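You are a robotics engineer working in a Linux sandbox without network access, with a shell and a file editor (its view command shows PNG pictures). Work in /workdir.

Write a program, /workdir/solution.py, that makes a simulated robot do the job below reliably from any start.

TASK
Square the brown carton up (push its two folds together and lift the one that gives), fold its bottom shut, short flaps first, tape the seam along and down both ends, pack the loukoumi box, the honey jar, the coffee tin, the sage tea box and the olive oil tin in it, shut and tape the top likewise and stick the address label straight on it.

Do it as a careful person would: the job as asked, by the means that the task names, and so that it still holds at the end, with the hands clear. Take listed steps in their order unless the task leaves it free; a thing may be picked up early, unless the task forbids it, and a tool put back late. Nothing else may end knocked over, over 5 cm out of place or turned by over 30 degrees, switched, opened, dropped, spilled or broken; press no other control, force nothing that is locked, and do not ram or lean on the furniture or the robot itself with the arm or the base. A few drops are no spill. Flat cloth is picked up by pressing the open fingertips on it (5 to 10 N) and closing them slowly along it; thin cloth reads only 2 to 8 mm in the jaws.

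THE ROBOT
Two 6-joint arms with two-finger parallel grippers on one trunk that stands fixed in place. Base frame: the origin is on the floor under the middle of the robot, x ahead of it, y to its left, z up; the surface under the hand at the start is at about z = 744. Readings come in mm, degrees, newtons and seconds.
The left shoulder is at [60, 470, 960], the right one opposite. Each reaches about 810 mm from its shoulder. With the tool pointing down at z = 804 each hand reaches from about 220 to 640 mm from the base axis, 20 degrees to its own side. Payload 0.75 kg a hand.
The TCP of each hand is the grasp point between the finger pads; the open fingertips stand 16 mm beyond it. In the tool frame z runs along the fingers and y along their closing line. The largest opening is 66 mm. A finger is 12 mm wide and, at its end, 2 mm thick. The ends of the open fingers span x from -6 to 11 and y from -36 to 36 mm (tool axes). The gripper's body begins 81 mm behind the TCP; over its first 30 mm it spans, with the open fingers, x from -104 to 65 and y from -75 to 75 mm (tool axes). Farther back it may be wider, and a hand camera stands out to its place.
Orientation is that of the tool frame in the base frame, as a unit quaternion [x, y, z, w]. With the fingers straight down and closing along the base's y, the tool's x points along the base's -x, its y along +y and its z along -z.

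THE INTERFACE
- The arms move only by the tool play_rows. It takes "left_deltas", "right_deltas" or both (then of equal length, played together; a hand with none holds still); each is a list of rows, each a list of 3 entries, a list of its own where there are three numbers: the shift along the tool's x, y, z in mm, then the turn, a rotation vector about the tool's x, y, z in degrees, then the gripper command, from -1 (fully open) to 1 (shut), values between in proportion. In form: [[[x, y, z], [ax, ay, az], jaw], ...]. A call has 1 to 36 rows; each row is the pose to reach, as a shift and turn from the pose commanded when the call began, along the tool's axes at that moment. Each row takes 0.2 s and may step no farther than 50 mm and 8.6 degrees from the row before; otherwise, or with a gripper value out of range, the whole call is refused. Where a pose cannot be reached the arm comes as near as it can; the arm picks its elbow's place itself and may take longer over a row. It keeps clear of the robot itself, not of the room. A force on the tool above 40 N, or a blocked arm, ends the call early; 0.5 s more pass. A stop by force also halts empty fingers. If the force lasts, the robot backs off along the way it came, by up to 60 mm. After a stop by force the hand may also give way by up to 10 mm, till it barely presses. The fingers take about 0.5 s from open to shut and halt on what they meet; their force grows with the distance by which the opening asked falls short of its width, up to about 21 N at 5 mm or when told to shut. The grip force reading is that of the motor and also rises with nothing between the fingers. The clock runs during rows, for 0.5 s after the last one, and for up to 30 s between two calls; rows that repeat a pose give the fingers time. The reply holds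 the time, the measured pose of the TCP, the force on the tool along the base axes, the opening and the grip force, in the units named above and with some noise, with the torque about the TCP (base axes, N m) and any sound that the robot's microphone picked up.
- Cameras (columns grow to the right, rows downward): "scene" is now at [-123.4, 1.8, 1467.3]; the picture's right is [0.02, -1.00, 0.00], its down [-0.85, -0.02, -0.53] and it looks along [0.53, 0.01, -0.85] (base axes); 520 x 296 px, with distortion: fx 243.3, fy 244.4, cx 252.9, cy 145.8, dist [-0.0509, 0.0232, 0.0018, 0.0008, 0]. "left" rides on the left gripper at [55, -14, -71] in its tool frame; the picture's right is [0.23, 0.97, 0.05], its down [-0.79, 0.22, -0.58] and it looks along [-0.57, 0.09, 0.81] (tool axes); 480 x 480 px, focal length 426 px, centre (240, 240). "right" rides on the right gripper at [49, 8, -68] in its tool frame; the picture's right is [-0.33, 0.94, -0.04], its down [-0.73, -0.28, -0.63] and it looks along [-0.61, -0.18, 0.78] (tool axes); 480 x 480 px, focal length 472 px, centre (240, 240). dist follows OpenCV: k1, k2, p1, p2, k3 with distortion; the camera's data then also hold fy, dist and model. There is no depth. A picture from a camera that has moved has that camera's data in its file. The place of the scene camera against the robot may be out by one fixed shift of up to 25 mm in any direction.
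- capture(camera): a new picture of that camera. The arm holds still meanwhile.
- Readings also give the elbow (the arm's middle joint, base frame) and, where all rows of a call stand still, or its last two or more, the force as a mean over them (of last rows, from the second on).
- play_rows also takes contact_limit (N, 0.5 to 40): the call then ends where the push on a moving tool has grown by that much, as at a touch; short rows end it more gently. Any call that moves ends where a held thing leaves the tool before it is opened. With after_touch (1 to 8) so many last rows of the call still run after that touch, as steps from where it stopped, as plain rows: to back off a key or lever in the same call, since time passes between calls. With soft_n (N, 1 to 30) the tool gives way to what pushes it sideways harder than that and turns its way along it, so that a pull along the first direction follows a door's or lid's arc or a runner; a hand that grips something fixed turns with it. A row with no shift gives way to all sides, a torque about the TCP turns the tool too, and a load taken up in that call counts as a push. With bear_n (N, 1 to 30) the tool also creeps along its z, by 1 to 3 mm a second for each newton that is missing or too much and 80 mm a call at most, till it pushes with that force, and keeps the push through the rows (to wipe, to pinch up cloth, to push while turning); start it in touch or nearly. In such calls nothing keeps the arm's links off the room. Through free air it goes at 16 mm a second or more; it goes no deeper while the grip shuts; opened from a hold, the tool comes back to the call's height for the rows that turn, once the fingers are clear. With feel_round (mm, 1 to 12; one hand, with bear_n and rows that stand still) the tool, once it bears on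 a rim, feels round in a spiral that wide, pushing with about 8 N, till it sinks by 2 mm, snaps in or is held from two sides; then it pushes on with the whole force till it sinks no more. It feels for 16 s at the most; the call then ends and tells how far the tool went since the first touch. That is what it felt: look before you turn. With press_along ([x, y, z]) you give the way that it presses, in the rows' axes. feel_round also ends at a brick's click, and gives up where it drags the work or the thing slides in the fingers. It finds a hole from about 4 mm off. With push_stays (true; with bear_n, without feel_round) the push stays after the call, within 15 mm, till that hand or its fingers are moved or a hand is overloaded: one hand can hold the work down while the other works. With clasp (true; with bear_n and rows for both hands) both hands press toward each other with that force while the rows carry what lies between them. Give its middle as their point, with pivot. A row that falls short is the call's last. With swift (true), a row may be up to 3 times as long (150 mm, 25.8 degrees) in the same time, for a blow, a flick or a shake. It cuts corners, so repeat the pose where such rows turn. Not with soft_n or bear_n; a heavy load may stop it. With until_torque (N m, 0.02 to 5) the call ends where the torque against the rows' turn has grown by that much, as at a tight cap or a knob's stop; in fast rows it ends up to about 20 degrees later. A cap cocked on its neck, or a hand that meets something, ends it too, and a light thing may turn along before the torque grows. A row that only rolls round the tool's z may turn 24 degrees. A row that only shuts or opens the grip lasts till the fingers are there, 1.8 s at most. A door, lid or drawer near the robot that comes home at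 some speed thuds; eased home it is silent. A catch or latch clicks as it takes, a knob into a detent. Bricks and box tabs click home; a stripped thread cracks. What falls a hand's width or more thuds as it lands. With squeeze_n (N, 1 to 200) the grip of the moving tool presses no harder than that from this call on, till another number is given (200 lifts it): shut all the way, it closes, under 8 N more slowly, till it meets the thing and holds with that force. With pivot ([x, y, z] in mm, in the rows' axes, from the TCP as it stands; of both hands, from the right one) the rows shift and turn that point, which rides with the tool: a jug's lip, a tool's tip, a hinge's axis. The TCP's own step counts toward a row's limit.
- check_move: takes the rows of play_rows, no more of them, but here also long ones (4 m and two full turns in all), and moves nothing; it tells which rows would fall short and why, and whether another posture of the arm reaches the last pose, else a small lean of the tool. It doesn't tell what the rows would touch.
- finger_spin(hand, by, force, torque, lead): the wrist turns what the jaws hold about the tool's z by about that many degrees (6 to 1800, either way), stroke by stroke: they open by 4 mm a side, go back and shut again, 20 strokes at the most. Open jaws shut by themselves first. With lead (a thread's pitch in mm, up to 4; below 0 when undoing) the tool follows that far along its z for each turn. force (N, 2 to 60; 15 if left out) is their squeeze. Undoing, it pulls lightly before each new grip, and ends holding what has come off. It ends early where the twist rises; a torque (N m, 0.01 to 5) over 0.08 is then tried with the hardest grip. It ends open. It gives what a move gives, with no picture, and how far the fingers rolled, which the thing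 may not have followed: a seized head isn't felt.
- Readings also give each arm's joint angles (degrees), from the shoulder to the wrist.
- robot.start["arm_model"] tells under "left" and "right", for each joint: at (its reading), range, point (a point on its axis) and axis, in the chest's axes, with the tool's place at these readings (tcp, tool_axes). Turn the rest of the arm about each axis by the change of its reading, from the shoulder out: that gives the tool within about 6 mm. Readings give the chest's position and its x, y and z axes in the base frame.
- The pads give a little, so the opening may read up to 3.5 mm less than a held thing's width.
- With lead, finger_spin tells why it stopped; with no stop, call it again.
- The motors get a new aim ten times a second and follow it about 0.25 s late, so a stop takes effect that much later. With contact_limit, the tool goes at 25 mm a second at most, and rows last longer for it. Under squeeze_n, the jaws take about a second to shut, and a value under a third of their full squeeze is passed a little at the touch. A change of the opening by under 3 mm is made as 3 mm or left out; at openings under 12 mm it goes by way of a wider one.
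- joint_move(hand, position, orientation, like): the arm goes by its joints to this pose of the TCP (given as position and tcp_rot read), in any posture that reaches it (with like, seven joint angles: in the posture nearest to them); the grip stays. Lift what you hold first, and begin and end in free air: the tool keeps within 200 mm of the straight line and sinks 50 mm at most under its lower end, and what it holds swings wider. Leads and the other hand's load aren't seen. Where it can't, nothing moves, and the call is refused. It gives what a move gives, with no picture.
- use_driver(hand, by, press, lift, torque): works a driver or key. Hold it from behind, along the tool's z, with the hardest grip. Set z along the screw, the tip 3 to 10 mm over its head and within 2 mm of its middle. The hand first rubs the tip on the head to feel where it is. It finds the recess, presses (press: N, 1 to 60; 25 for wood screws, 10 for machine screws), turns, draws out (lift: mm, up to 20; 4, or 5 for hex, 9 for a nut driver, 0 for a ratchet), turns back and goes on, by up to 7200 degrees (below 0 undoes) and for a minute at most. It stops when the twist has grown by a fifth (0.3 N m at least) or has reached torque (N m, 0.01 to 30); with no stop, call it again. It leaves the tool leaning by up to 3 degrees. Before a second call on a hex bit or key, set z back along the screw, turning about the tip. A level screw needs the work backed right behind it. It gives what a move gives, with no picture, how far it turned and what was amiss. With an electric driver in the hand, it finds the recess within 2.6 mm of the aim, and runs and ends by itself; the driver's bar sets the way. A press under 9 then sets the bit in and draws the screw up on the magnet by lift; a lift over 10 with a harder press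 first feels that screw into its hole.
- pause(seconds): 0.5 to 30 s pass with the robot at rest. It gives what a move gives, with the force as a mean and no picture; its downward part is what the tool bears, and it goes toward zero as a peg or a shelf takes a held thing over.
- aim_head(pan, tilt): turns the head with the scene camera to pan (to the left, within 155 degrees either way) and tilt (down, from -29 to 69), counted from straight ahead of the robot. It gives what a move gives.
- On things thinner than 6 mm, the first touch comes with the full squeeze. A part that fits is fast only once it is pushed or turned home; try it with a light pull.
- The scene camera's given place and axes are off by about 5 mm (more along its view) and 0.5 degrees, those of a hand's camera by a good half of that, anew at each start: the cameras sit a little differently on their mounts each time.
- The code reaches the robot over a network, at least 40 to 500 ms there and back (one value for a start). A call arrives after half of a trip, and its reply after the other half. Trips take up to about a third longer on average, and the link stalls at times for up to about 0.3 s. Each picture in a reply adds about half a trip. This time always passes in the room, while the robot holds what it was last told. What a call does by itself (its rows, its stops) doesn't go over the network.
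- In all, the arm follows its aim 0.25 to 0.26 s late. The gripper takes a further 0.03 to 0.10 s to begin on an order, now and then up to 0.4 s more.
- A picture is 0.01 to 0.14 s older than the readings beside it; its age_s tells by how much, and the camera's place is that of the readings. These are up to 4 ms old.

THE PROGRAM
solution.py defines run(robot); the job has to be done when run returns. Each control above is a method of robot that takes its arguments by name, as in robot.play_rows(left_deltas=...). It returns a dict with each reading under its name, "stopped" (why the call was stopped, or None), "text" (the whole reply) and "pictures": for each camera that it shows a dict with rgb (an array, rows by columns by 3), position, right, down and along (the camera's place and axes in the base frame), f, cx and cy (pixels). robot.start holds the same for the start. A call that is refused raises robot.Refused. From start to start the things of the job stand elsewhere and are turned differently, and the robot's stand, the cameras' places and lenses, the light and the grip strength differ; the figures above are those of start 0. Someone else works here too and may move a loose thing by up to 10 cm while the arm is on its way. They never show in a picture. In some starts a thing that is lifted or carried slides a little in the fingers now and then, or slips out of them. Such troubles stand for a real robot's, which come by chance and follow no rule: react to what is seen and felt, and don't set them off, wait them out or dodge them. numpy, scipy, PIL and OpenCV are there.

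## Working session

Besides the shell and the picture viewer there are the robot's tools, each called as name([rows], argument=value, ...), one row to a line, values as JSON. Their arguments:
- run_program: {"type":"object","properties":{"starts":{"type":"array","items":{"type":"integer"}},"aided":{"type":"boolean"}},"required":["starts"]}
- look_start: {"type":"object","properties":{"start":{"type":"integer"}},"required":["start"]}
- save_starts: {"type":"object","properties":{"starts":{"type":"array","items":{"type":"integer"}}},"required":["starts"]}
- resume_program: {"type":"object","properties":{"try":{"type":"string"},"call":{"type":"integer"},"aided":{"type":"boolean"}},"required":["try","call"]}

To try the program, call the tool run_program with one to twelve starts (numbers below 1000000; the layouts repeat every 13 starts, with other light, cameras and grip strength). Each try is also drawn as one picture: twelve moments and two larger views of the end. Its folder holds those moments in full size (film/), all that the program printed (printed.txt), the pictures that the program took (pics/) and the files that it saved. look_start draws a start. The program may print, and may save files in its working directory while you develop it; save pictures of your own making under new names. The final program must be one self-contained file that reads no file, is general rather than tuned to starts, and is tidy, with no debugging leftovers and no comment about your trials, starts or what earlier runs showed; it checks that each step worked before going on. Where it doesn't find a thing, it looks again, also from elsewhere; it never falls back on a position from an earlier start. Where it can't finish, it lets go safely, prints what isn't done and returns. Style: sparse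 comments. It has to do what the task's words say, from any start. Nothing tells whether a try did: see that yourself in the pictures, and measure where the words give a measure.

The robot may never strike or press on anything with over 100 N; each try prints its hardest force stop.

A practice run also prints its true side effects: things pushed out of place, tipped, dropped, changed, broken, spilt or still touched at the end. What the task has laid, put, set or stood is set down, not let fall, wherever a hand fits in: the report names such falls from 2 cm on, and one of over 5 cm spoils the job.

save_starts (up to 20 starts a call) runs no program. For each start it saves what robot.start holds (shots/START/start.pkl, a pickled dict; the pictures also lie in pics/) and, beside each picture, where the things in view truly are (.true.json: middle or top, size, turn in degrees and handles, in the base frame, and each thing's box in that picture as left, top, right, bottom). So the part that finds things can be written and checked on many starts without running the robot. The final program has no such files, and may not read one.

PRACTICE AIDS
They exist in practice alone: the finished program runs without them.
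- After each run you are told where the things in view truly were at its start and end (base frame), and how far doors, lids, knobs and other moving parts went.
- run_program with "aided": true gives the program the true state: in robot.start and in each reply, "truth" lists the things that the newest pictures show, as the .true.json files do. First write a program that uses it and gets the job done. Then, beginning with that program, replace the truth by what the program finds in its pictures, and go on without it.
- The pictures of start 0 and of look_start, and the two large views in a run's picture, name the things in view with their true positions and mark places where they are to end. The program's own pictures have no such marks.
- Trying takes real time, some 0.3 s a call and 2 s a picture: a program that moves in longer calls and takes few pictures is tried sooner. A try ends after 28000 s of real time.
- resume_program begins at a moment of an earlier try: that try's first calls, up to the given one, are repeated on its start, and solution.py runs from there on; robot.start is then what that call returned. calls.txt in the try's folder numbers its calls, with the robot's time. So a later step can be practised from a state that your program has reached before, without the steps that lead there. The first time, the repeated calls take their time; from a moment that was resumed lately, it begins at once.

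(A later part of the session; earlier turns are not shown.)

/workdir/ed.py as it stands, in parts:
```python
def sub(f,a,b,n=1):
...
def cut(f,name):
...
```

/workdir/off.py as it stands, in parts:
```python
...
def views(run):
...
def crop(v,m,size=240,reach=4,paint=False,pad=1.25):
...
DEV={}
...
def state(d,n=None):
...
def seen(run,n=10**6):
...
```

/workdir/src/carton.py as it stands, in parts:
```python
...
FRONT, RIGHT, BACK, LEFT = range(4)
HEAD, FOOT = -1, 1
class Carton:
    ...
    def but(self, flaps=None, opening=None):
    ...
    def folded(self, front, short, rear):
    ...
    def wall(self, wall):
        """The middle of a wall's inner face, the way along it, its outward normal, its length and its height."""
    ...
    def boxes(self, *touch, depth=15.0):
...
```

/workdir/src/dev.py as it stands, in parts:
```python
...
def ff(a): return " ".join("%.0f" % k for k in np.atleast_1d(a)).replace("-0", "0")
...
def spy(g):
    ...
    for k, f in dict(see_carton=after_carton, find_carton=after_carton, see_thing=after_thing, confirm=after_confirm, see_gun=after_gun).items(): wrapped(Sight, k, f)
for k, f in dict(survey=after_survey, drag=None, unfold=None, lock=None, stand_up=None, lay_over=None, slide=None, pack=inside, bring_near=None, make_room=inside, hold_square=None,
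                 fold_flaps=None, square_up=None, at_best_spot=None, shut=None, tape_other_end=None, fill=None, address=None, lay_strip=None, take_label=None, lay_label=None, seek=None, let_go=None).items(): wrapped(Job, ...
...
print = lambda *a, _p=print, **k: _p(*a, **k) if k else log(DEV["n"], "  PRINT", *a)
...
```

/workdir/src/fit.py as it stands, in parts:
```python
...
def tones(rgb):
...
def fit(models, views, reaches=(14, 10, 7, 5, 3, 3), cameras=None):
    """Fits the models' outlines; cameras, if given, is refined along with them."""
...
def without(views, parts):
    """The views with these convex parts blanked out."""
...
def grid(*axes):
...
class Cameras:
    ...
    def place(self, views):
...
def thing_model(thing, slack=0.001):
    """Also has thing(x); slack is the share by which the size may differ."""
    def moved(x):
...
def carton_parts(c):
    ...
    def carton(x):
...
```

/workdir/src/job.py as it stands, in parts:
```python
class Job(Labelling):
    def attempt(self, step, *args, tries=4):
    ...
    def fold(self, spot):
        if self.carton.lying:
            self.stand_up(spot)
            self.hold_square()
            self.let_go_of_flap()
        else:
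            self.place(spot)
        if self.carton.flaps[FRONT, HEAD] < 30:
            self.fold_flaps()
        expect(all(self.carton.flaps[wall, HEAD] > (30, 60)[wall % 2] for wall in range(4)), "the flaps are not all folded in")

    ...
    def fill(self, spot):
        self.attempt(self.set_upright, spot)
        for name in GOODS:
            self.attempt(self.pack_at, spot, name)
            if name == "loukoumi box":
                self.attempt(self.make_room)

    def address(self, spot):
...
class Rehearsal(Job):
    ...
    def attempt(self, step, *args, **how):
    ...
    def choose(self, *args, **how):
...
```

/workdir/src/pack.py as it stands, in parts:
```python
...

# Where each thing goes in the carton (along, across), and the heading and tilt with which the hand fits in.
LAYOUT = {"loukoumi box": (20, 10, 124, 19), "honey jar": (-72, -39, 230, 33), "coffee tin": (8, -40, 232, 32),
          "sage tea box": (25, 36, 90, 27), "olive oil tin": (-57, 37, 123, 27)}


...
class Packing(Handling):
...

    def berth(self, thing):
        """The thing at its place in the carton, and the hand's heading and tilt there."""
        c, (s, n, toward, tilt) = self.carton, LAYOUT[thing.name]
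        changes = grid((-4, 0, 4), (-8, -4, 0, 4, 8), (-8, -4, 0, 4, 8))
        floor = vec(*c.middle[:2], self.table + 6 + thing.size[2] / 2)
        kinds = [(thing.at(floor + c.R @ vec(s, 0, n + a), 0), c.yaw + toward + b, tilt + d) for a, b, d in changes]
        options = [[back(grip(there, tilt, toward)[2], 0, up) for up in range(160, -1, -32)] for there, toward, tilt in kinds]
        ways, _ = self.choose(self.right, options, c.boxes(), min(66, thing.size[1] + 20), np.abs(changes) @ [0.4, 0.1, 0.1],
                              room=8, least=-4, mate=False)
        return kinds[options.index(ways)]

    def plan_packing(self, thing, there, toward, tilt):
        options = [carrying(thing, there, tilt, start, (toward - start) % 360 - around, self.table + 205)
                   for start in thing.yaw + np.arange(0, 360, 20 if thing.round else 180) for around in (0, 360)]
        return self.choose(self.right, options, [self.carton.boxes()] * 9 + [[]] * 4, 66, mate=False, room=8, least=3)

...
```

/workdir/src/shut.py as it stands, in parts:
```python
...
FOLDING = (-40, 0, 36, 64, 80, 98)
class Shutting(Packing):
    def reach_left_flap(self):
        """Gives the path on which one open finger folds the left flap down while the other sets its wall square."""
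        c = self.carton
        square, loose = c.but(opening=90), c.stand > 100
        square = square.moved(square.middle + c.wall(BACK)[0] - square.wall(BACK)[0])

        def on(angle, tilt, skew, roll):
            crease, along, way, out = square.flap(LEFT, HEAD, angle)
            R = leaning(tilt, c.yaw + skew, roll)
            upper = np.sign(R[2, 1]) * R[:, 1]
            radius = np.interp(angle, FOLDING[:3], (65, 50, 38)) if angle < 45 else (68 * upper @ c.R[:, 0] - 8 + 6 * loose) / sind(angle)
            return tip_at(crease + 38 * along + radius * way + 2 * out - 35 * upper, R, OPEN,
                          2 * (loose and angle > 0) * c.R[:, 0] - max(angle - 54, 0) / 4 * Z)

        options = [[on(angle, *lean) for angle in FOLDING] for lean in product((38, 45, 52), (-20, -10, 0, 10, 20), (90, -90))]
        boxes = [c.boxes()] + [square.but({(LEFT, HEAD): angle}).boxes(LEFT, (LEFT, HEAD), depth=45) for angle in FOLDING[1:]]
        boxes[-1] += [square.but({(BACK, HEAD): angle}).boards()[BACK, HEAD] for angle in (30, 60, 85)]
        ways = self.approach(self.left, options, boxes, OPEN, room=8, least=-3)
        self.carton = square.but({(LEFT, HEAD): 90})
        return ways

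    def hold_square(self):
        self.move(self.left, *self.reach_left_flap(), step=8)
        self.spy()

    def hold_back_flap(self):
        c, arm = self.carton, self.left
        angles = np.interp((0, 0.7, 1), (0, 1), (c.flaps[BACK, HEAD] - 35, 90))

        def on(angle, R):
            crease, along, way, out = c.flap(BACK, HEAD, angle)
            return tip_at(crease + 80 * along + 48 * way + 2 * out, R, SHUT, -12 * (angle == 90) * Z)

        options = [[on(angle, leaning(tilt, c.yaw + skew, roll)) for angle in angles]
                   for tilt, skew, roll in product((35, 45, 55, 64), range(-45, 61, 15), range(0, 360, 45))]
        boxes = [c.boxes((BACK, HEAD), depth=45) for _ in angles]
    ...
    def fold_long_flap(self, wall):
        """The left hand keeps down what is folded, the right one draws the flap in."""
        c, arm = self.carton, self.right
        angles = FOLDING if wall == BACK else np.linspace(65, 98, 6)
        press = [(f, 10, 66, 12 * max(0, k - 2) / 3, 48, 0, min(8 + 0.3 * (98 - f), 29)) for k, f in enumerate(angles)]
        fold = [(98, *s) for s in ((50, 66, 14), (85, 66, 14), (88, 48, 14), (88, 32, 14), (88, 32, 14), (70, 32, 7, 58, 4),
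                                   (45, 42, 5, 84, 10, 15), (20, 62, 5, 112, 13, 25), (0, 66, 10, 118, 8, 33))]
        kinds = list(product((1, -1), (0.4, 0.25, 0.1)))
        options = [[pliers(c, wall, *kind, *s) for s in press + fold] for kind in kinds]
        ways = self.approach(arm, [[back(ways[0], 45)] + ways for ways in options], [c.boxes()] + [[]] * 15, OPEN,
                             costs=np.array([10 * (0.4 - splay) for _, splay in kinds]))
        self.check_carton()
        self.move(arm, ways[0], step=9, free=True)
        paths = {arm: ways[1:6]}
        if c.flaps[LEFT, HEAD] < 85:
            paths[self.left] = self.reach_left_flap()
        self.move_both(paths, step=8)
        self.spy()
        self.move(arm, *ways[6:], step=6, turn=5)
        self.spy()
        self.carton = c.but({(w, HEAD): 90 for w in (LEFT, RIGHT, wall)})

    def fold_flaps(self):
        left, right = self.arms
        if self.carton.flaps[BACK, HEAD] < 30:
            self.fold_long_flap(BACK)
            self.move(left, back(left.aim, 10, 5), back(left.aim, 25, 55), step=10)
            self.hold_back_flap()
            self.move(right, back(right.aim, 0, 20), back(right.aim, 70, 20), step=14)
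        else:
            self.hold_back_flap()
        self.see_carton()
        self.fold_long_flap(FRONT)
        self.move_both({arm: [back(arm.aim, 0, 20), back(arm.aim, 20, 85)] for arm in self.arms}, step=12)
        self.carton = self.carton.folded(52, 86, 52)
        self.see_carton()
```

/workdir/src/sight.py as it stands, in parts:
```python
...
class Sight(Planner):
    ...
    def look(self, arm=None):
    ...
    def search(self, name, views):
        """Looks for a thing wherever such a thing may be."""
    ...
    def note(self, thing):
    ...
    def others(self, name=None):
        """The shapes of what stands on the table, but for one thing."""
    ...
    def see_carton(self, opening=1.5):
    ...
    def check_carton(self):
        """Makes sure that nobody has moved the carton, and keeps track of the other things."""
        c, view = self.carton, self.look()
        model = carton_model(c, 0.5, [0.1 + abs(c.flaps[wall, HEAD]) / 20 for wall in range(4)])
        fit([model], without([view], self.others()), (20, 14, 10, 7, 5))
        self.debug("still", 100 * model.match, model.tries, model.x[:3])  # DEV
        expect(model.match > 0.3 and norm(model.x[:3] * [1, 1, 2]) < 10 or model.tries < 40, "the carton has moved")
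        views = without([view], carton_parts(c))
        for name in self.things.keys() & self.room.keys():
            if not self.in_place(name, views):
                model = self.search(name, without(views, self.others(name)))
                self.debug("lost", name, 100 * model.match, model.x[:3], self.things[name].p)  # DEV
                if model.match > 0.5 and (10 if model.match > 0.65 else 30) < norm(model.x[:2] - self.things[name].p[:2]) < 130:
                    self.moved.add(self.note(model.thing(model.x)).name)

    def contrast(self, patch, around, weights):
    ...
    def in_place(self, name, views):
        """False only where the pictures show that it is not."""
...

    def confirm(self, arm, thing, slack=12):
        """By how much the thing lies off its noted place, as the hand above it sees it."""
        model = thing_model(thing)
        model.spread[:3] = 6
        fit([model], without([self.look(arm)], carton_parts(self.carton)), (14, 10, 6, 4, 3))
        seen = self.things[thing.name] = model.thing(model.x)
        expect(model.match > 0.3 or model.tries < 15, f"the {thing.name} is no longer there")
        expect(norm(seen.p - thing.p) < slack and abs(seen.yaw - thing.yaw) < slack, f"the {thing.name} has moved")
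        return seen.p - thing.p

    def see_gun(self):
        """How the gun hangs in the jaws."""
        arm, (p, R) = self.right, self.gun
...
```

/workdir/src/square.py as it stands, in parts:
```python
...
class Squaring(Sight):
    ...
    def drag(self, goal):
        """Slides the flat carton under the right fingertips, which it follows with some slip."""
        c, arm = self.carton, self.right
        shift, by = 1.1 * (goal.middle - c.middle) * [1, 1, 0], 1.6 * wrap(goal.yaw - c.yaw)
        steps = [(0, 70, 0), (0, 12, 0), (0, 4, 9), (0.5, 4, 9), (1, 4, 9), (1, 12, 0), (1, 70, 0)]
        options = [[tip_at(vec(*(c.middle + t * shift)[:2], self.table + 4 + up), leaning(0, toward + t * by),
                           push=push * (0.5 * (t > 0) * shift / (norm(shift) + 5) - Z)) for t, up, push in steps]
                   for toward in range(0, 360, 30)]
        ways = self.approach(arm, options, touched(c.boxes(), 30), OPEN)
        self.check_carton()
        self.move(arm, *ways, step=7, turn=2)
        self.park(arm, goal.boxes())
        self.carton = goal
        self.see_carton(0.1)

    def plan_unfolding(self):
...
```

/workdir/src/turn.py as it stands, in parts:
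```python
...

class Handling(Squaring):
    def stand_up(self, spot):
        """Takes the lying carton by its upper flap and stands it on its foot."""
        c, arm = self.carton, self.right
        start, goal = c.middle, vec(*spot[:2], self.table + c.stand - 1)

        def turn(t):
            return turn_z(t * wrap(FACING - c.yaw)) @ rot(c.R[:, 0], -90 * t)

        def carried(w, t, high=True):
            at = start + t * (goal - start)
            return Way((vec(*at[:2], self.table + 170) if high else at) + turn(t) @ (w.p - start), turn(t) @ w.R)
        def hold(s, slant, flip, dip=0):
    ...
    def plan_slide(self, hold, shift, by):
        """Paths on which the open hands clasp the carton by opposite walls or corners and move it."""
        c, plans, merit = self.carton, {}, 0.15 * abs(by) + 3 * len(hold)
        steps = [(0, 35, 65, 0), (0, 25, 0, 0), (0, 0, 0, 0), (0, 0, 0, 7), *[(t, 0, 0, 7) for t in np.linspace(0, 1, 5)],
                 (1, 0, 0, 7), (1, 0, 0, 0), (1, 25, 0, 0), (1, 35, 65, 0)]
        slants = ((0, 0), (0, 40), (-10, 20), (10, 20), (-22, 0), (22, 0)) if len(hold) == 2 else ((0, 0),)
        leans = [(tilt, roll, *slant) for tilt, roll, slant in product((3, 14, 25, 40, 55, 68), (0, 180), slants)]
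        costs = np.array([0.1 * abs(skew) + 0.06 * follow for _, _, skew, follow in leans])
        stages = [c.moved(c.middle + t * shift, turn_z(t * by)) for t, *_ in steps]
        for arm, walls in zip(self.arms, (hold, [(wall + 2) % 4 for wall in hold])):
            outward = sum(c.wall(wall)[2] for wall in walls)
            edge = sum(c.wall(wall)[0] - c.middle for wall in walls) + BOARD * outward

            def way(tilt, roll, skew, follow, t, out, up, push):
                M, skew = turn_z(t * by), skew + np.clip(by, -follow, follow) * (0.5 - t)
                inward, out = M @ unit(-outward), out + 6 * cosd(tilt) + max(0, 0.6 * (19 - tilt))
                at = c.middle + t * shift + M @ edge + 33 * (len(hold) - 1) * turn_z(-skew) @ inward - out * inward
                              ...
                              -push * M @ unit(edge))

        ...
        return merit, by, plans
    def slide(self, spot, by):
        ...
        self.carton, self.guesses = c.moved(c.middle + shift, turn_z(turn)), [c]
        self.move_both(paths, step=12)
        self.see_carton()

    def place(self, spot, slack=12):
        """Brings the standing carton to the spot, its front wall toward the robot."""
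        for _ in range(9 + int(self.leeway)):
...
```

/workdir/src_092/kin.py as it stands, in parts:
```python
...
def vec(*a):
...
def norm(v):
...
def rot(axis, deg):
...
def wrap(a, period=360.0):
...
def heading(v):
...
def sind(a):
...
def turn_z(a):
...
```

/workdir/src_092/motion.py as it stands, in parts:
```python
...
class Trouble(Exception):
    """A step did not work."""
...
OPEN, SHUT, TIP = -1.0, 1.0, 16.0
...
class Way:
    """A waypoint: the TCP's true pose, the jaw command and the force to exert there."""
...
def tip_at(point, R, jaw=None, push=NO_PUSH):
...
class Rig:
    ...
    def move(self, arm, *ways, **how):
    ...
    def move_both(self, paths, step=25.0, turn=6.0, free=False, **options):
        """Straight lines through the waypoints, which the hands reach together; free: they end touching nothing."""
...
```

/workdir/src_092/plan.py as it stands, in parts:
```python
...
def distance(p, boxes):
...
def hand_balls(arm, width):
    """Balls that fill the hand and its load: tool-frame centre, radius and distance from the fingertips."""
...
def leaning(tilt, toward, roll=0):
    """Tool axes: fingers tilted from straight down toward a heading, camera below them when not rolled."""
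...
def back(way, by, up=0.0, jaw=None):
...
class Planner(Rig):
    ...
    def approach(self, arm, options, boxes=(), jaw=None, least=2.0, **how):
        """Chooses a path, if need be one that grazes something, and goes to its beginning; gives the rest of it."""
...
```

View /workdir/runs/097_start20/film.png

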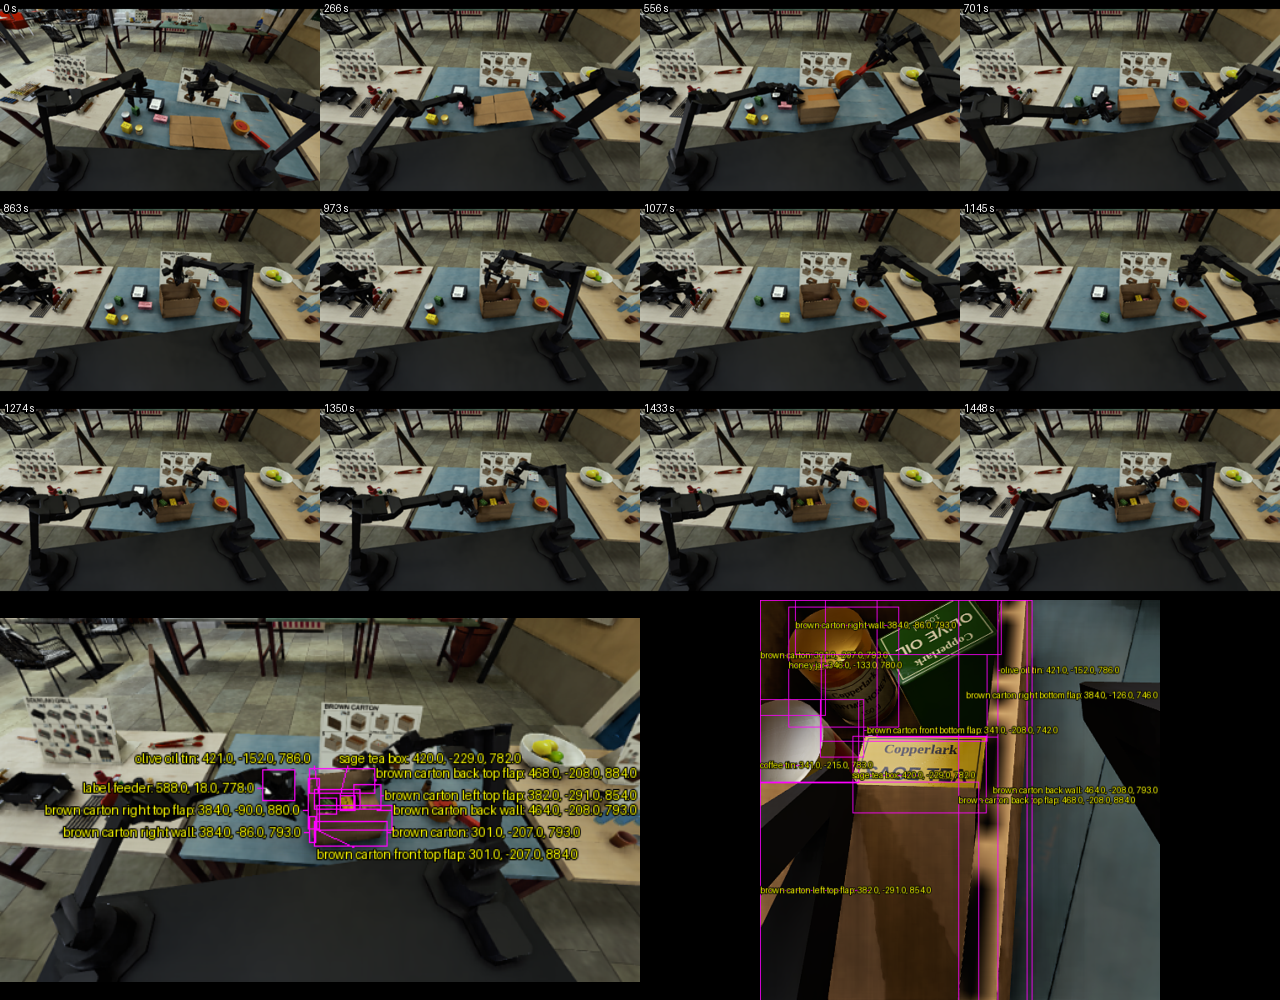

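```bash
cd /workdir && ./lg 097:22 | grep -e '^==' | awk '{printf "%s:%s ", $2,$3}' | cut -c1-900; echo; ./lg 097:22 | awk '/== .* shut/{n++} n==2' | grep -v pic | sed -E "s/ q \[[^]]*\]//; s/( e \[[^]]*\]) \[[^]]*\]/\1/" | head -32 | cut -c1-130
```

```text
0:survey 61:square_up 61:drag 67:drag 73:drag 79:unfold 95:let_go 107:square_up 107:drag 112:drag 117:drag 122:drag 127:drag 132:unfold 132:let_go 143:square_up 143:drag 148:unfold 165:let_go 177:square_up 177:unfold 200:lock 207:at_best_spot 207:shut 207:stand_up 216:hold_square 224:fold_flaps 252:slide 258:lay_strip 298:at_best_spot 298:tape_other_end 298:slide 306:slide 313:slide 321:lay_strip 362:lay_over 370:at_best_spot 370:fill 370:stand_up 385:pack 386:bring_near 411:make_room 414:pack 415:bring_near 440:pack 441:bring_near 466:pack 467:bring_near 492:pack 493:bring_near 518:at_best_spot 518:shut 518:slide 525:slide 532:slide 539:slide 546:slide 553:slide 560:slide 567:slide 574:slide 581:slide 588:slide 595:slide 602:slide 609:slide 616:slide 623:let_go 636:slide 643:slide 650:slide 657:slide 664:slide 671:slide 678:slide 685:slide 692:slide 699:slide 706:slide 713:slide 720:sli

== 518 shut 365 -150 765 1261s
== 518 slide 365 -150 765 0 1261s
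 chose l 6 of 12 score -1.9 gap 26.3 tilt 40 toward -91 [46 29 95 50 36 -81]
519 l p [419 -51 875] e [-2.1 -2.3 -0.4] F [-10 9 2] w 65.6
 chose r 7 of 12 score -1.8 gap 7.8 tilt 40 toward 89 [4 8 131 54 52 56]
520 r p [412 -395 875] e [-0.1 1.6 0.2] F [2 -0 4] w 65.6
 dbg still 79 234 0 -1 0
 dbg lost red tape gun 58 436 -579 55 449 -584 764
522 l p [371 26 877] e [1.2 2.3 1.4] F [5 -6 -6] w 65.6
522 r p [360 -324 877] e [-0.2 0.2 1.9] F [0 0 -7] w 65.6
 C 525 (418 -153 788) y-92 t0 o90 H[1 2 2 1] 0.61/415 err (0 -1 1) y-0.3 o-1 H[0 2 1 1]
== 525 slide 365 -150 765 0 1280s
 chose l 4 of 12 score -1.0 gap 20.3 tilt 25 toward -92 [49 32 82 22 50 -55]
526 l p [426 19 882] e [0.7 1.5 0.2] F [-8 9 1] w 65.6
 chose r 7 of 12 score -1.3 gap 8.8 tilt 40 toward 88 [4 7 132 55 51 56]
527 r p [410 -326 877] e [-0.1 0.5 1.5] F [-8 1 2] w 65.6
 dbg still 74 256 2 -1 -1
 dbg lost red tape gun 65 437 -578 55 449 -584 764
529 l p [372 22 884] e [0.7 0.7 1.6] F [2 -2 -6] w 65.6
529 r p [361 -324 877] e [2.1 -0.3 2 ] F [-1 1 -6] w 65.6
 C 532 (419 -152 788) y-92 t0 o90 H[1 2 3 1] 0.22/481 0.65/462 err (1 0 1) y0.2 o-0 H[0 2 2 1]
== 532 slide 365 -150 765 0 1293s
 chose l 4 of 12 score -0.8 gap 20.3 tilt 25 toward -92 [49 32 82 22 49 -55]
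533 l p [429 22 883] e [2.7 2.5 0.9] F [-10 8 0] w 65.6
 chose r 7 of 12 score -1.3 gap 9.5 tilt 40 toward 88 [4 7 132 55 51 56]
534 r p [411 -325 876] e [-0.8 0 1.3] F [-7 0 2] w 65.6
 dbg still 79 264 0 -2 -1
 dbg lost red tape gun 68 436 -579 56 449 -584 764
536 l p [371 21 883] e [-0.1 -0.2 1.4] F [0 -1 -6] w 65.6
536 r p [362 -323 876] e [3.2 0.6 1.1] F [-1 1 -8] w 65.6
 C 539 (419 -152 788) y-93 t0 o90 H[2 3 4 1] 0.25/465 0.68/449 err (1 -1 1) y0.2 o-0 H[1 3 3 1]
== 539 slide 365 -150 765 1 1307s
```

```bash
cd /workdir && ./lr 097:23 325 378 130 | grep -v chose; ./lr 097:23 412 419
```

```text
 conf 325 0 0 0 0.97/91 true 0 -1 0
326 l p [346 158 811] e [0.6 -1.5 0.5] F [1 -1 4] w 65.5
327 l p [345 160 775] e [0.2 0.3 -0.3] F [1 -1 4] w 65.5
328 l p [344 162 773] e [-1.5 1.8 -2.2] F [-3 3 3] w 54.9
329 l p [389 27 874] e [-1 2.4 -0.5] F [-9 11 -2] w 54.9
330 l p [390 26 846] e [-0.2 0.9 -3.1] F [-0 1 2] w 54.9
331 l p [390 25 775] e [0 0.3 0.4] F [1 -0 2] w 54.9
332 l p [390 26 771] e [-0.4 0.6 -2.9] F [5 -4 1] w 65.8
333 l p [392 25 876] e [1.6 -0.2 1.6] F [2 -2 -6] w 65.8
334 l p [332 480 1039] e [1.8 0.5 -0.8] F [8 0 2] w 65.8
 T 335 loukoumi box 390 25 763 0.70/54 err 2 2 0 tilt 0
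336 r p [386 29 850] e [-4.1 3.9 -0.3] F [-7 -10 1] w 66.0
 dbg still 84 176 0 1 0
 conf 338 -2 -3 0 0.96/76 true -2 -2 0
339 r p [385 24 811] e [-3.1 2.2 1.2] F [0 1 4] w 66.0
340 r p [387 23 772] e [-1 0.5 -2.5] F [-3 -3 4] w 66.0
341 r p [388 22 770] e [-0.3 -0.2 -4.6] F [1 1 2] w 54.9
342 r p [501 -236 977] e [0.9 -0.3 -2 ] F [13 7 -2] w 54.9
343 r p [499 -236 853] e [-1.2 0.1 -2.7] F [0 1 3] w 54.9
344 r p [501 -237 780] e [0.4 -1.2 0 ] F [2 1 3] w 54.9
345 r p [501 -237 780] e [0.5 -0.9 -0.1] F [1 0 2] w 65.8
346 r p [500 -237 981] e [0.1 -1.1 1.4] F [2 2 -6] w 65.8
 in
== 346 make_room 887s
347 r p [496 -181 975] e [0.2 -1.3 0.1] F [-14 -10 -4] w 49.9
348 r p [490 -255 789] e [0.8 -3.1 1.1] F [4 3 -4] w 49.9
349 r p [491 -241 976] e [0.7 -1 2.2] F [0 1 -5] w 49.9
 in
== 349 pack honey jar 900s
 T 350 honey jar 488 50 775 0.78/34 err 0 0 0 tilt 0
351 r p [499 43 891] e [0.3 -0.1 0.8] F [-0 0 4] w 65.8
352 r p [488 50 873] e [-0.5 -0.3 0.6] F [2 3 4] w 65.8
 dbg still 86 171 -2 -11 -1
353 TROUBLE pack the carton has moved
 in lou(79 -1) y90 t0 z6
== 353 let_go 906s
354 l p [331 480 1039] e [0.5 0.5 -0.8] F [8 1 1] w 65.8
355 r p [487 50 873] e [-0.7 0 0.5] F [3 4 4] w 65.8
356 r p [334 -479 1044] e [3.7 0.5 3.7] F [8 -1 3] w 65.8
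357 l p [470 69 1104] e [-3.6 -2.5 2.4] F [-8 9 -3] w 65.8
358 l p [435 -17 1113] e [-1.4 -2.4 4.4] F [-4 9 -3] w 65.8
360 r p [439 -408 1063] e [-1.4 0.7 -2 ] F [1 -1 3] w 65.8
362 l p [379 452 1050] e [-0.1 1.2 0.5] F [8 -1 1] w 65.8
363 l p [329 481 1041] e [-0.5 0.8 1.1] F [8 0 2] w 65.8
364 r p [330 -480 1043] e [-0.1 -0.5 2.9] F [9 -1 3] w 65.8
 C 365 (493 -227 796) y-94 t0 o93 H[1 1 1 1] 0.83/584 0.67/646 err (-1 0 -1) y-0.2 o1 H[1 2 1 nan]
== 365 pack honey jar 931s
 T 366 honey jar 488 50 775 0.76/34 err 0 0 0 tilt 0
367 r p [486 51 870] e [-1.9 0.7 -1.8] F [-10 -11 3] w 65.8
 dbg still 89 175 -3 1 -1
 conf 369 0 -2 0 0.93/37 true 0 0 0
370 r p [487 48 832] e [-1 -0.7 0.6] F [1 2 3] w 65.8
371 r p [489 49 795] e [0.5 0 -1.9] F [-2 -3 4] w 65.8
372 r p [488 49 794] e [0.1 0.1 -2.7] F [-8 -8 3] w 52.0
373 !! stopped in row 5 (right hand):  at 40 N
373 r p [483 41 803] e [24.2 193.6 -197.9] F [4 4 -1] w 52.0
374 r p [481 40 796] e [-2.1 -1.7 -6.9] F [-13 -13 0] w 52.0
375 r p [489 47 794] e [0.3 -1.8 -2.5] F [0 0 4] w 52.0
375 TROUBLE pack the arm was stopped in row 5 (right hand):  at 40 N
 in
== 375 let_go 951s
376 l p [329 481 1040] e [-1.2 0.7 0.2] F [6 -1 2] w 65.8
377 l p [329 481 1040] e [-1.2 0.7 0.2] F [8 -0 3] w 65.8
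378 r p [489 47 794] e [0.8 -2 -2.5] F [-3 -4 3] w 64.2
412 l p [390 25 814] e [0.3 -0.4 1.3] F [-1 -0 4] w 55.4
413 l p [390 25 813] e [0.2 -0.2 1 ] F [1 -1 4] w 66.0
414 l p [391 25 914] e [1.3 0 1.7] F [2 -2 -6] w 66.0
 chose l 0 of 1 score -0.6 gap 168.9 tilt 0 toward -180 [-3 -17 112 0 85 -3]
415 l p [330 481 1041] e [0.2 1.5 0.8] F [7 0 2] w 66.0
 T 416 coffee tin 390 25 781 0.84/40 err -1 1 0 tilt 0
 chose r 10 of 36 score -2.2 gap 19.9 tilt 32 toward 142 [20 43 78 27 79 -132]
417 r p [392 26 892] e [2.5 1 5.9] F [-9 -9 0] w 65.0
 dbg still 92 152 -4 1 -1
419 TROUBLE confirm the coffee tin is no longer there
 conf 419 False 0.24/31 true 1 -1 0
 in hon(-72 -40) y-66 t0 z6
== 419 let_go 1038s
```

```bash
cd /workdir && Q=1 ./lr 097:23 366 374 130; Q=1 ./lr 097:23 388 398 130; cat > t2.py <<'E'
from off import *
V=views('097:23');g=seen('097:23',419);v=V[419];g.cameras.place([v]);v.tones=tones(v.rgb)-g.blue[v.hand]
m=thing_model(g.things['coffee tin'])
cv2.imwrite('v/a.png',np.hstack([v.rgb[:,:,::-1],crop(v,m,480,10,True,2)]))
E
python3 t2.py
```

```text
 T 366 honey jar 488 50 775 0.76/34 err 0 0 0 tilt 0
 chose r 6 of 36 score -6.2 gap 23.4 tilt 37 toward 136 [26 52 66 35 80 -122]
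367 r p [486 51 870] e [-1.9 0.7 -1.8] q [48 49 57 14 38 -15] F [-10 -11 3] w 65.8
 dbg still 89 175 -3 1 -1
 conf 369 0 -2 0 0.93/37 true 0 0 0
370 r p [487 48 832] e [-1 -0.7 0.6] q [48 51 60 15 33 -17] F [1 2 3] w 65.8
371 r p [489 49 795] e [0.5 0 -1.9] q [48 55 59 17 29 -19] F [-2 -3 4] w 65.8
372 r p [488 49 794] e [0.1 0.1 -2.7] q [48 55 60 17 29 -19] F [-8 -8 3] w 52.0
373 !! stopped in row 5 (right hand):  at 40 N
373 r p [483 41 803] e [24.2 193.6 -197.9] q [47 54 58 14 35 -16] F [4 4 -1] w 52.0
374 r p [481 40 796] e [-2.1 -1.7 -6.9] q [47 55 58 14 36 -16] F [-13 -13 0] w 52.0
388 r p [331 -481 1040] e [1.1 -1.2 0.1] q [-4 -17 112 3 84 0] F [8 -1 3] w 64.2
 C 389 (493 -227 796) y-94 t0 o93 H[1 1 2 1] 0.79/581 0.65/613 err (-1 0 -1) y-0.2 o1 H[1 2 1 nan]
== 389 pack honey jar 979s
 T 390 honey jar 488 49 775 0.68/34 err -1 2 0 tilt 0
 chose r 6 of 36 score -5.9 gap 24.4 tilt 37 toward 136 [25 52 66 35 80 -122]
391 r p [486 49 872] e [-2.9 0.7 0.6] q [48 48 58 14 38 -15] F [-11 -12 1] w 64.2
 dbg still 92 171 -4 2 -1
 conf 393 1 -2 0 0.92/34 true 1 -2 0
394 r p [490 49 833] e [-0.3 1.9 1.1] q [47 52 59 16 32 -18] F [1 2 4] w 64.2
395 r p [490 46 797] e [-0.2 -1.3 0.3] q [47 55 60 17 29 -19] F [2 2 3] w 64.2
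396 r p [489 46 796] e [-0.7 -1.2 -0.5] q [47 55 60 17 29 -19] F [-3 -3 4] w 52.0
397 r p [460 -154 999] e [1.1 -1.4 -1.7] q [25 40 49 38 103 -102] F [-11 -5 -6] w 52.0
398 r p [460 -154 875] e [0.6 -1.4 -1.9] q [25 45 63 37 87 -114] F [2 -1 2] w 52.0
```

View /workdir/v/a.png

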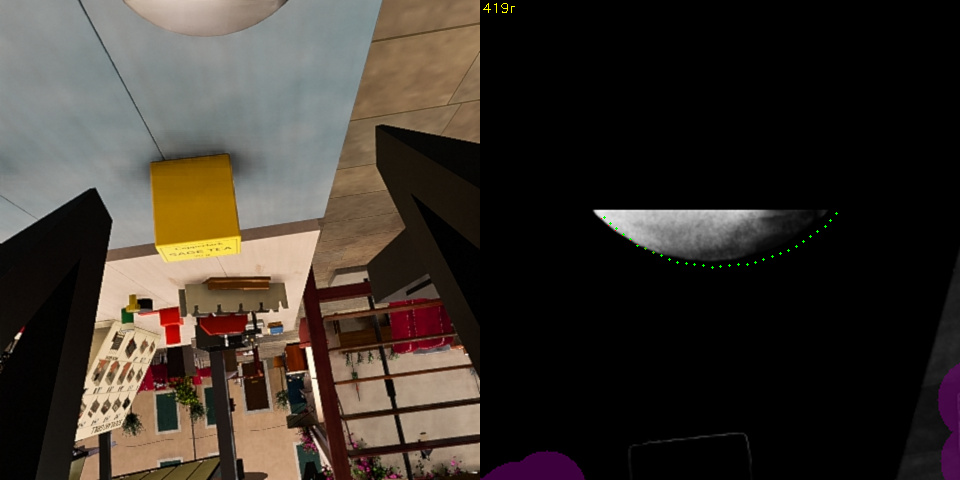

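```bash
cd /workdir && ./lr 097:13 372 391 130 | grep -v chose; ./lg 097:13 | grep -e '^ in' -e ' conf ' -e ' T 4' -e '== .* pack'; ./lr 097:13 414 429 130 | grep -v chose
```

```text
372 l p [332 480 1042] e [1.6 0.4 1.5] F [9 -1 2] w 66.0
 T 373 loukoumi box 365 25 765 0.79/55 err 0 0 0 tilt 0
374 r p [362 27 852] e [-3.3 1.6 1.1] F [-7 -10 0] w 66.0
 dbg still 75 191 1 0 1
 conf 376 -1 1 0 0.96/71 true 0 0 0
377 r p [362 27 811] e [-2 1.2 0 ] F [2 1 5] w 66.0
378 r p [363 26 776] e [-0.9 0.4 0 ] F [0 1 4] w 66.0
379 r p [363 25 773] e [-0.8 -0.5 -2.7] F [2 5 4] w 51.1
380 r p [446 -243 979] e [-0.4 -0.3 -1.4] F [11 6 -1] w 51.1
381 r p [446 -243 855] e [-0.8 0.2 -1.6] F [1 1 2] w 51.1
382 r p [448 -243 782] e [1.1 0.2 0.3] F [1 1 2] w 51.1
383 r p [448 -243 782] e [1 0.1 0.2] F [-2 -2 -1] w 65.1
384 r p [448 -246 981] e [1.6 -2.5 0.7] F [1 1 -5] w 65.1
 in
== 384 make_room 1071s
385 r p [441 -189 978] e [-0.1 -2.3 0 ] F [-10 -8 -4] w 50.2
386 r p [439 -259 794] e [3.1 0.6 2.6] F [1 2 -5] w 50.2
387 r p [437 -248 980] e [0.4 -1.1 3 ] F [2 1 -6] w 50.2
 in
== 387 pack honey jar 1083s
 T 388 honey jar 566 268 779 0.66/35 err 0 -1 0 tilt 0
== 388 bring_near 1084s
389 r p [331 -481 1041] e [0.7 -0.7 1.3] F [6 0 3] w 50.2
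390 l p [566 267 881] e [-0.2 -0.5 1.3] F [-12 5 0] w 66.0
 dbg still 36 238 5 8 -9
391 TROUBLE bring_near the carton has moved
 in lou(44 13) y-73 t0 z4
== 391 let_go 1091s
== 358 pack loukoumi box 1012s
 conf 363 0 0 0 0.97/97 true 0 0 0
 conf 376 -1 1 0 0.96/71 true 0 0 0
 in
 in
== 387 pack honey jar 1083s
 in lou(44 13) y-73 t0 z4
== 408 pack honey jar 1136s
 T 409 honey jar 566 268 779 0.75/13 err 0 -1 0 tilt 0
 conf 413 1 0 0 0.96/70 true 0 1 0
 T 423 honey jar 340 25 779 0.75/37 err -1 1 0 tilt 0
 conf 426 1 1 0 0.90/28 true 1 -1 0
 in
== 440 pack honey jar 1208s
 T 447 honey jar 389 -43 778 0.00/37 0.83/106 None
 conf 450 0 -1 0 0.70/17 true 0 -1 0
 in
== 459 pack coffee tin 1252s
 T 460 coffee tin 432 233 786 0.70/44 err 1 -1 0 tilt 0
 conf 464 -1 1 0 0.49/74 true -1 1 0
 T 474 coffee tin 365 25 786 0.87/43 err -1 2 0 tilt 0
 conf 477 1 -1 0 0.82/19 true 1 -2 0
 in
== 485 pack sage tea box 1309s
 T 486 sage tea box 340 229 783 0.83/49 err 0 0 0 tilt 0
 in lou(7 4) y-68 t90 z1 cof(-22 -51) y-74 t5 z-0
== 499 pack sage tea box 1339s
 conf 503 0 0 0 0.96/81 true 0 0 0
 conf 516 3 2 0 0.94/47 true 4 1 0
 in
== 524 pack olive oil tin 1398s
 conf 529 2 -2 0 0.88/23 true 0 0 0
 conf 542 3 4 0 0.93/43 true 3 4 0
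 in
414 l p [567 268 840] e [0.5 0.3 0.1] F [2 -0 4] w 66.0
415 l p [567 268 805] e [-0.1 0.5 -0 ] F [3 -1 4] w 66.0
416 l p [566 268 804] e [-0.6 0 -0.7] F [-2 1 4] w 47.7
417 l p [338 25 902] e [-1.5 0.4 -2.3] F [-9 12 -4] w 47.7
418 l p [338 26 877] e [-1.6 0.7 -1.6] F [1 -1 2] w 47.7
419 l p [340 25 803] e [-0.5 -0.1 -0.8] F [1 -2 2] w 47.7
420 l p [340 24 803] e [-0.1 -1 -0.7] F [2 -4 2] w 65.7
421 l p [340 24 907] e [0.3 -0.9 2.7] F [1 -1 -6] w 65.7
422 l p [330 481 1040] e [-0.5 1.5 0.3] F [8 1 3] w 65.7
 T 423 honey jar 340 25 779 0.75/37 err -1 1 0 tilt 0
424 r p [336 25 877] e [-4.1 -0 -0.6] F [1 1 3] w 66.0
 dbg still 72 156 1 -3 -2
 conf 426 1 1 0 0.90/28 true 1 -1 0
427 r p [338 28 838] e [-2.6 1.4 -0.4] F [0 1 4] w 66.0
428 r p [340 27 804] e [-0.7 0.8 1.1] F [1 1 3] w 66.0
429 r p [340 26 800] e [-0.8 -0.8 -2.7] F [-2 -2 2] w 0.0
429 TROUBLE pack missed the honey jar
 in
== 429 let_go 1180s
```

```bash
cd /workdir && python3 - <<'E'
from ed import *
# (a)
sub('shut','''            radius = np.interp(angle, FOLDING[:3], (65, 50, 38)) if angle < 45 else (68 * upper @ c.R[:, 0] - 8 + 6 * loose) / sind(angle)
''','''            radius = np.interp(angle, FOLDING[:3], (65, 50, 38) if loose else (65, 60, 58))
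            if angle > 45:
                radius = (68 * upper @ c.R[:, 0] - 8 + 6 * loose) / sind(angle)
''')
sub('shut','''    def reach_left_flap(self):
        """Gives the path on which one open finger folds the left flap down while the other sets its wall square."""
''','''    def fold_left_flap(self):
        """One open finger folds the flap down and keeps it there, while the other sets its wall square."""
''')
sub('shut','''2 * (loose and angle > 0) * c.R[:, 0]''','''2 * (angle > 0) * c.R[:, 0]''')
sub('shut','''        self.carton = square.but({(LEFT, HEAD): 90})
        return ways
''','''        self.carton = square.but({(LEFT, HEAD): 90})
        self.move(self.left, *ways, step=8)
        self.spy()
''')
put('shut','''
    def hold_square(self):
        """The right fingertips keep the carton from sliding away as the left flap is folded."""
        c = self.carton
        p, _, out, *_ = c.wall(RIGHT)
        options = [[tip_at(p + away * out + up * Z, leaning(tilt, heading(-out), roll)) for away, up in ((40, 80), (30, 10), (9, 10))]
                   for tilt, roll in product((25, 40, 55), (0, 180))]
        ways = self.approach(self.right, options, c.boxes(RIGHT, depth=40), OPEN, room=8)
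        self.check_carton()
        self.move(self.right, *ways, step=10)
        self.fold_left_flap()
        self.move(self.right, ways[0], back(ways[0], 20, 60))
        self.see_carton()
''')
sub('shut','def hold_square','def prop_and_fold')
sub('shut','''        paths = {arm: ways[1:6]}
        if c.flaps[LEFT, HEAD] < 85:
            paths[self.left] = self.reach_left_flap()
        self.move_both(paths, step=8)
''','''        self.move(arm, *ways[1:6], step=8)
''')
sub('shut','''            self.fold_long_flap(BACK)
''','''            if self.carton.flaps[LEFT, HEAD] < 85:
                self.prop_and_fold()
            self.fold_long_flap(BACK)
''')
sub('job','self.hold_square()','self.fold_left_flap()')
sub('dev','hold_square=None','fold_left_flap=None')
sub('dev','make_room=inside, ','')
# (b)
sub('turn','''class Handling(Squaring):
''','''class Handling(Squaring):
    clasp = 7

''')
sub('turn','''        steps = [(0, 35, 65, 0), (0, 25, 0, 0), (0, 0, 0, 0), (0, 0, 0, 7), *[(t, 0, 0, 7) for t in np.linspace(0, 1, 5)],
                 (1, 0, 0, 7), (1, 0, 0, 0), (1, 25, 0, 0), (1, 35, 65, 0)]
''','''        merit -= (len(hold) == 1) * 0.02 * (self.clasp - 7) * abs(shift @ c.wall(hold[0])[1])
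        steps = [(0, 35, 65, 0), (0, 25, 0, 0), (0, 0, 0, 0), *[(t, 0, 0, self.clasp) for t in (0, *np.linspace(0, 1, 5), 1)],
                 (1, 0, 0, 0), (1, 25, 0, 0), (1, 35, 65, 0)]
''')
sub('turn','''        self.move_both(paths, step=12)
        self.see_carton()
''','''        self.move_both(paths, step=12)
        now = self.see_carton()
        if norm(now.middle - c.middle - shift) + 2 * abs(wrap(now.yaw - c.yaw - turn)) > 6 + 0.5 * (norm(shift) + 2 * abs(turn)):
            self.clasp = min(self.clasp + 3, 18)
''')
# (c),(d)
cut('pack','make_room')
sub('job','''            if name == "loukoumi box":
                self.attempt(self.make_room)
''','''        self.clasp = max(self.clasp, 11)
''')
sub('pack','''# Where each thing goes in the carton (along, across), and the heading and tilt with which the hand fits in.
LAYOUT = {"loukoumi box": (20, 10, 124, 19), "honey jar": (-72, -39, 230, 33), "coffee tin": (8, -40, 232, 32),
          "sage tea box": (25, 36, 90, 27), "olive oil tin": (-57, 37, 123, 27)}
''','''# Where each thing goes in the carton (along, across), and the heading, tilt and sideways lean with which the hand fits in.
LAYOUT = {"loukoumi box": (82, 12, 90, 20, 24), "honey jar": (-72, -39, 230, 33, 0), "coffee tin": (8, -40, 232, 32, 0),
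          "sage tea box": (25, 36, 90, 27, 0), "olive oil tin": (-57, 37, 123, 27, 0)}
''')
put('pack','''
def grip(thing, tilt, toward, lean=0):
    """The way down to a grip near the thing's top; with a lean, the thing stands on one edge."""
    M = rot(turn_z(toward)[:, 0], -lean)
    middle = thing.p + (np.abs(M @ turn_z(toward))[2] - Z) @ thing.size / 2 * Z
    way = Way(middle + (thing.size[2] / 2 - 5 - 0.0022 * tilt ** 2) * M[:, 2], M @ leaning(tilt, toward))
    return [back(way, 0, 75), back(way, 0, 35), way]
''')
put('pack','''
def carrying(thing, there, tilt, start, turn, height, lean=0):
    """The path that takes a thing there, with its foot at this height between."""
    take, put = grip(thing, tilt, start), grip(there, tilt, start + turn, lean)
    a, b = take[-1].p, put[-1].p
    level = a[2] + height - thing.p[2] + thing.size[2] / 2
    over = [Way(vec(*(a + t * (b - a))[:2], level), grip(there, tilt, start + t * turn, t * t * lean)[2].R)
            for t in np.linspace(0, 1, 7)]
    return take + over + put
''')
put('pack','''
    def berth(self, thing):
        """The thing at its place in the carton, and the hand's tilt, heading and lean there."""
        c, (s, n, toward, tilt, lean) = self.carton, LAYOUT[thing.name]
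        changes = grid((-4, 0, 4), (-8, -4, 0, 4, 8), (-8, -4, 0, 4, 8))
        floor = vec(*c.middle[:2], self.table + 6 + thing.size[2] / 2)
        kinds = [(thing.at(floor + c.R @ vec(s, 0, n + a), 0), tilt + d, c.yaw + toward + b, lean) for a, b, d in changes]
        options = [[back(grip(*kind)[2], 0, up) for up in range(160, -1, -32)] for kind in kinds]
        ways, _ = self.choose(self.right, options, c.boxes(), min(66, thing.size[1] + 20), np.abs(changes) @ [0.4, 0.1, 0.1],
                              room=8, least=-4, mate=False)
        return kinds[options.index(ways)]
''')
sub('pack','''    def plan_packing(self, thing, there, toward, tilt):
        options = [carrying(thing, there, tilt, start, (toward - start) % 360 - around, self.table + 205)''','''    def plan_packing(self, thing, there, tilt, toward, lean):
        options = [carrying(thing, there, tilt, start, (toward - start) % 360 - around, self.table + 205, lean)''')
sub('pack','''        self.check_carton()
        off = self.confirm(arm, thing)
        ways = [Way(w.p + off, w.R) for w in ways[:4]] + ways[4:]
        self.move(arm, ways[1], step=10, free=True)
        self.move(arm, ways[2], step=10)
''','''        self.check_carton()
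        self.move(arm, ways[1], step=10, free=True)
        off = self.confirm(arm, thing)
        ways = [Way(w.p + off, w.R) for w in ways[:4]] + ways[4:]
        self.move(arm, back(ways[2], 0, 25), ways[2], step=9)
''')
put('sight','''
    def confirm(self, arm, thing, slack=12):
        """By how much the thing lies off its noted place, as the hand above it sees it."""
        model = thing_model(thing)
        model.spread[:3] = 6
        fit([model], without([self.look(arm)], carton_parts(self.carton)), (14, 10, 6, 4, 3))
        seen = self.things[thing.name] = model.thing(model.x)
        if model.match < 0.15 and model.tries > 15 or max(norm(seen.p - thing.p), abs(seen.yaw - thing.yaw)) > slack:
            self.moved.add(self.note(seen).name)
            raise Trouble(f"the {thing.name} has moved")
        return seen.p - thing.p
''')
# (e)
sub('sight','''            if not self.in_place(name, views):
                model = self.search(name, without(views, self.others(name)))
                self.debug("lost", name, 100 * model.match, model.x[:3], self.things[name].p)  # DEV
                if model.match > 0.5 and (10 if model.match > 0.65 else 30) < norm(model.x[:2] - self.things[name].p[:2]) < 130:
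                    self.moved.add(self.note(model.thing(model.x)).name)
''','''            old = thing_model(self.things[name])
            fit([old], views, (6, 5))
            if old.match < 0.3 and old.tries > 14:
                new = self.search(name, without(views, self.others(name)))
                if new.match > 0.5 and new.hits > old.hits + 16 and 12 < norm(new.x[:2] - old.mean[:2]) < 130:
                    self.debug("lost", name, 100 * new.match, new.x[:3], self.things[name].p)  # DEV
                    self.moved.add(self.note(new.thing(new.x)).name)
''')
E
cat > t2.py <<'E'
from off import *
g=state('097:13',358);g.room.pop('loukoumi box');t=g.things['loukoumi box'];c0=g.carton
for at in ((440,-225),(390,-175),(490,-225)):
  g.carton=c0.moved(vec(*at,c0.middle[2]))
  for s,lean in product((80,84,88),(20,25,30)):
    LAYOUT['loukoumi box']=(s,12,90,20,lean)
    try: b=g.berth(t);print(at,s,lean,vec(*g.rating),b[1],round(b[2]-g.carton.yaw),ff((b[0].p-g.carton.middle)@g.carton.R),end=' | ')
    except Trouble as e: print(at,s,lean,e,end=' | ')
    if lean==30: print()
E
python3 t2.py
```

```text
(440, -225) 80 20 [-11.4  -1.2] 20.0 86 80 29 12 | (440, -225) 80 25 [-12.1  -1.9] 20.0 86 80 29 12 | (440, -225) 80 30 [-12.3  -1.2] 24.0 82 80 29 12 | 
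(440, -225) 84 20 [-13.6  -2.5] 24.0 82 84 29 12 | (440, -225) 84 25 [-12.1  -1.9] 20.0 86 84 29 12 | (440, -225) 84 30 [-12.3  -1.2] 24.0 82 84 29 12 | 
(440, -225) 88 20 no room for the right hand (-6 mm) | (440, -225) 88 25 [-13.6  -3.4] 20.0 86 88 29 12 | (440, -225) 88 30 [-12.8  -2.6] 20.0 86 88 29 12 | 
(390, -175) 80 20 [-11.4  -1.2] 20.0 86 80 29 12 | (390, -175) 80 25 [-12.1  -1.9] 20.0 86 80 29 12 | (390, -175) 80 30 [-12.3  -1.2] 24.0 82 80 29 12 | 
(390, -175) 84 20 [-13.6  -2.5] 24.0 82 84 29 12 | (390, -175) 84 25 [-12.1  -1.9] 20.0 86 84 29 12 | (390, -175) 84 30 [-12.3  -1.2] 24.0 82 84 29 12 | 
(390, -175) 88 20 no room for the right hand (-6 mm) | (390, -175) 88 25 [-13.7  -3.4] 20.0 86 88 29 12 | (390, -175) 88 30 [-12.8  -2.6] 20.0 86 88 29 12 | 
(490, -225) 80 20 [-11.3  -1.2] 20.0 86 80 29 12 | (490, -225) 80 25 [-12.   -1.9] 20.0 86 80 29 12 | (490, -225) 80 30 [-12.2  -1.2] 24.0 82 80 29 12 | 
(490, -225) 84 20 [-13.5  -2.5] 24.0 82 84 29 12 | (490, -225) 84 25 [-12.   -1.9] 20.0 86 84 29 12 | (490, -225) 84 30 [-12.2  -1.2] 24.0 82 84 29 12 | 
(490, -225) 88 20 no room for the right hand (-6 mm) | (490, -225) 88 25 [-13.5  -3.4] 20.0 86 88 29 12 | (490, -225) 88 30 [-12.7  -2.6] 20.0 86 88 29 12 | 
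```

```bash
cd /workdir && cat > t2.py <<'E'
from off import *
for run,n in (('097:13',358),('097:23',349)):
  g=state(run,n);t=g.things['loukoumi box'];c=g.carton.but(opening=90).folded(0,0,0);arm=g.right;print(arm.mount[0],t.size)
  def gap(t,s,n,toward,tilt,lean,w):
    B=hand_balls(arm,w);there=t.at(vec(*c.middle[:2],g.table+6+t.size[2]/2)+c.R@vec(s,0,n),0);W=grip(there,tilt,c.yaw+toward,lean)[2]
    P=W.p+B[:,:3]@W.R.T+np.arange(0,161,32)[:,None,None]*Z
    return (distance(P,c.boxes())-B[:,3]).min()
  for toward in (60,70,78,86,100,110,120):
    print(toward,end=': ')
    for s in (70,76,82):
      b=max((gap(t,s,n,toward,tilt,lean,66),n,tilt,lean) for n in range(0,25,4) for tilt in range(12,37,4) for lean in (12,16,20,24,28,32));print(s,ff(b),end=' | ')
    print()
  for k,v in LAYOUT.items():
    print(k,max(round(gap(g.things[k],v[0],v[1]+a,v[2]+b,v[3]+d,v[4],min(66,g.things[k].size[1]+20))) for a,b,d in grid((-4, 0, 4), (-8, -4, 0, 4, 8), (-8, -4, 0, 4, 8))),end='; ')
  print()
E
python3 t2.py
```

```text
[ 49.3   9.5 -71.3] [100.7  53.2  34.1]
60: 70 6 4 24 12 | 76 6 12 28 12 | 82 4 0 28 20 | 
70: 70 4 12 28 20 | 76 4 12 28 20 | 82 3 12 28 20 | 
78: 70 2 24 28 12 | 76 2 12 24 20 | 82 2 12 24 20 | 
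86: 70 2 20 24 16 | 76 1 20 24 20 | 82 1 20 24 24 | 
100: 70 3 24 20 28 | 76 3 24 20 28 | 82 1 24 20 28 | 
110: 70 3 24 16 24 | 76 2 24 16 28 | 82 1 20 12 32 | 
120: 70 5 24 12 24 | 76 2 24 12 28 | 82 -3 20 12 28 | 
loukoumi box 0; honey jar 11; coffee tin 16; sage tea box 13; olive oil tin 19; 
[ 53.3   8.  -73.2] [107.3  56.5  36.4]
60: 70 7 12 28 12 | 76 7 12 28 12 | 82 4 8 32 24 | 
70: 70 3 16 28 16 | 76 3 16 28 16 | 82 1 16 28 16 | 
78: 70 2 24 28 12 | 76 1 20 28 20 | 82 1 20 28 20 | 
86: 70 0 20 24 28 | 76 0 20 24 28 | 82 0 20 24 28 | 
100: 70 0 24 20 20 | 76 0 24 20 24 | 82 -1 24 20 28 | 
110: 70 0 24 12 32 | 76 0 24 12 32 | 82 0 24 12 32 | 
120: 70 3 24 12 24 | 76 0 24 12 28 | 82 -2 24 12 28 | 
loukoumi box -2; honey jar 11; coffee tin 16; sage tea box 16; olive oil tin 18; 
```

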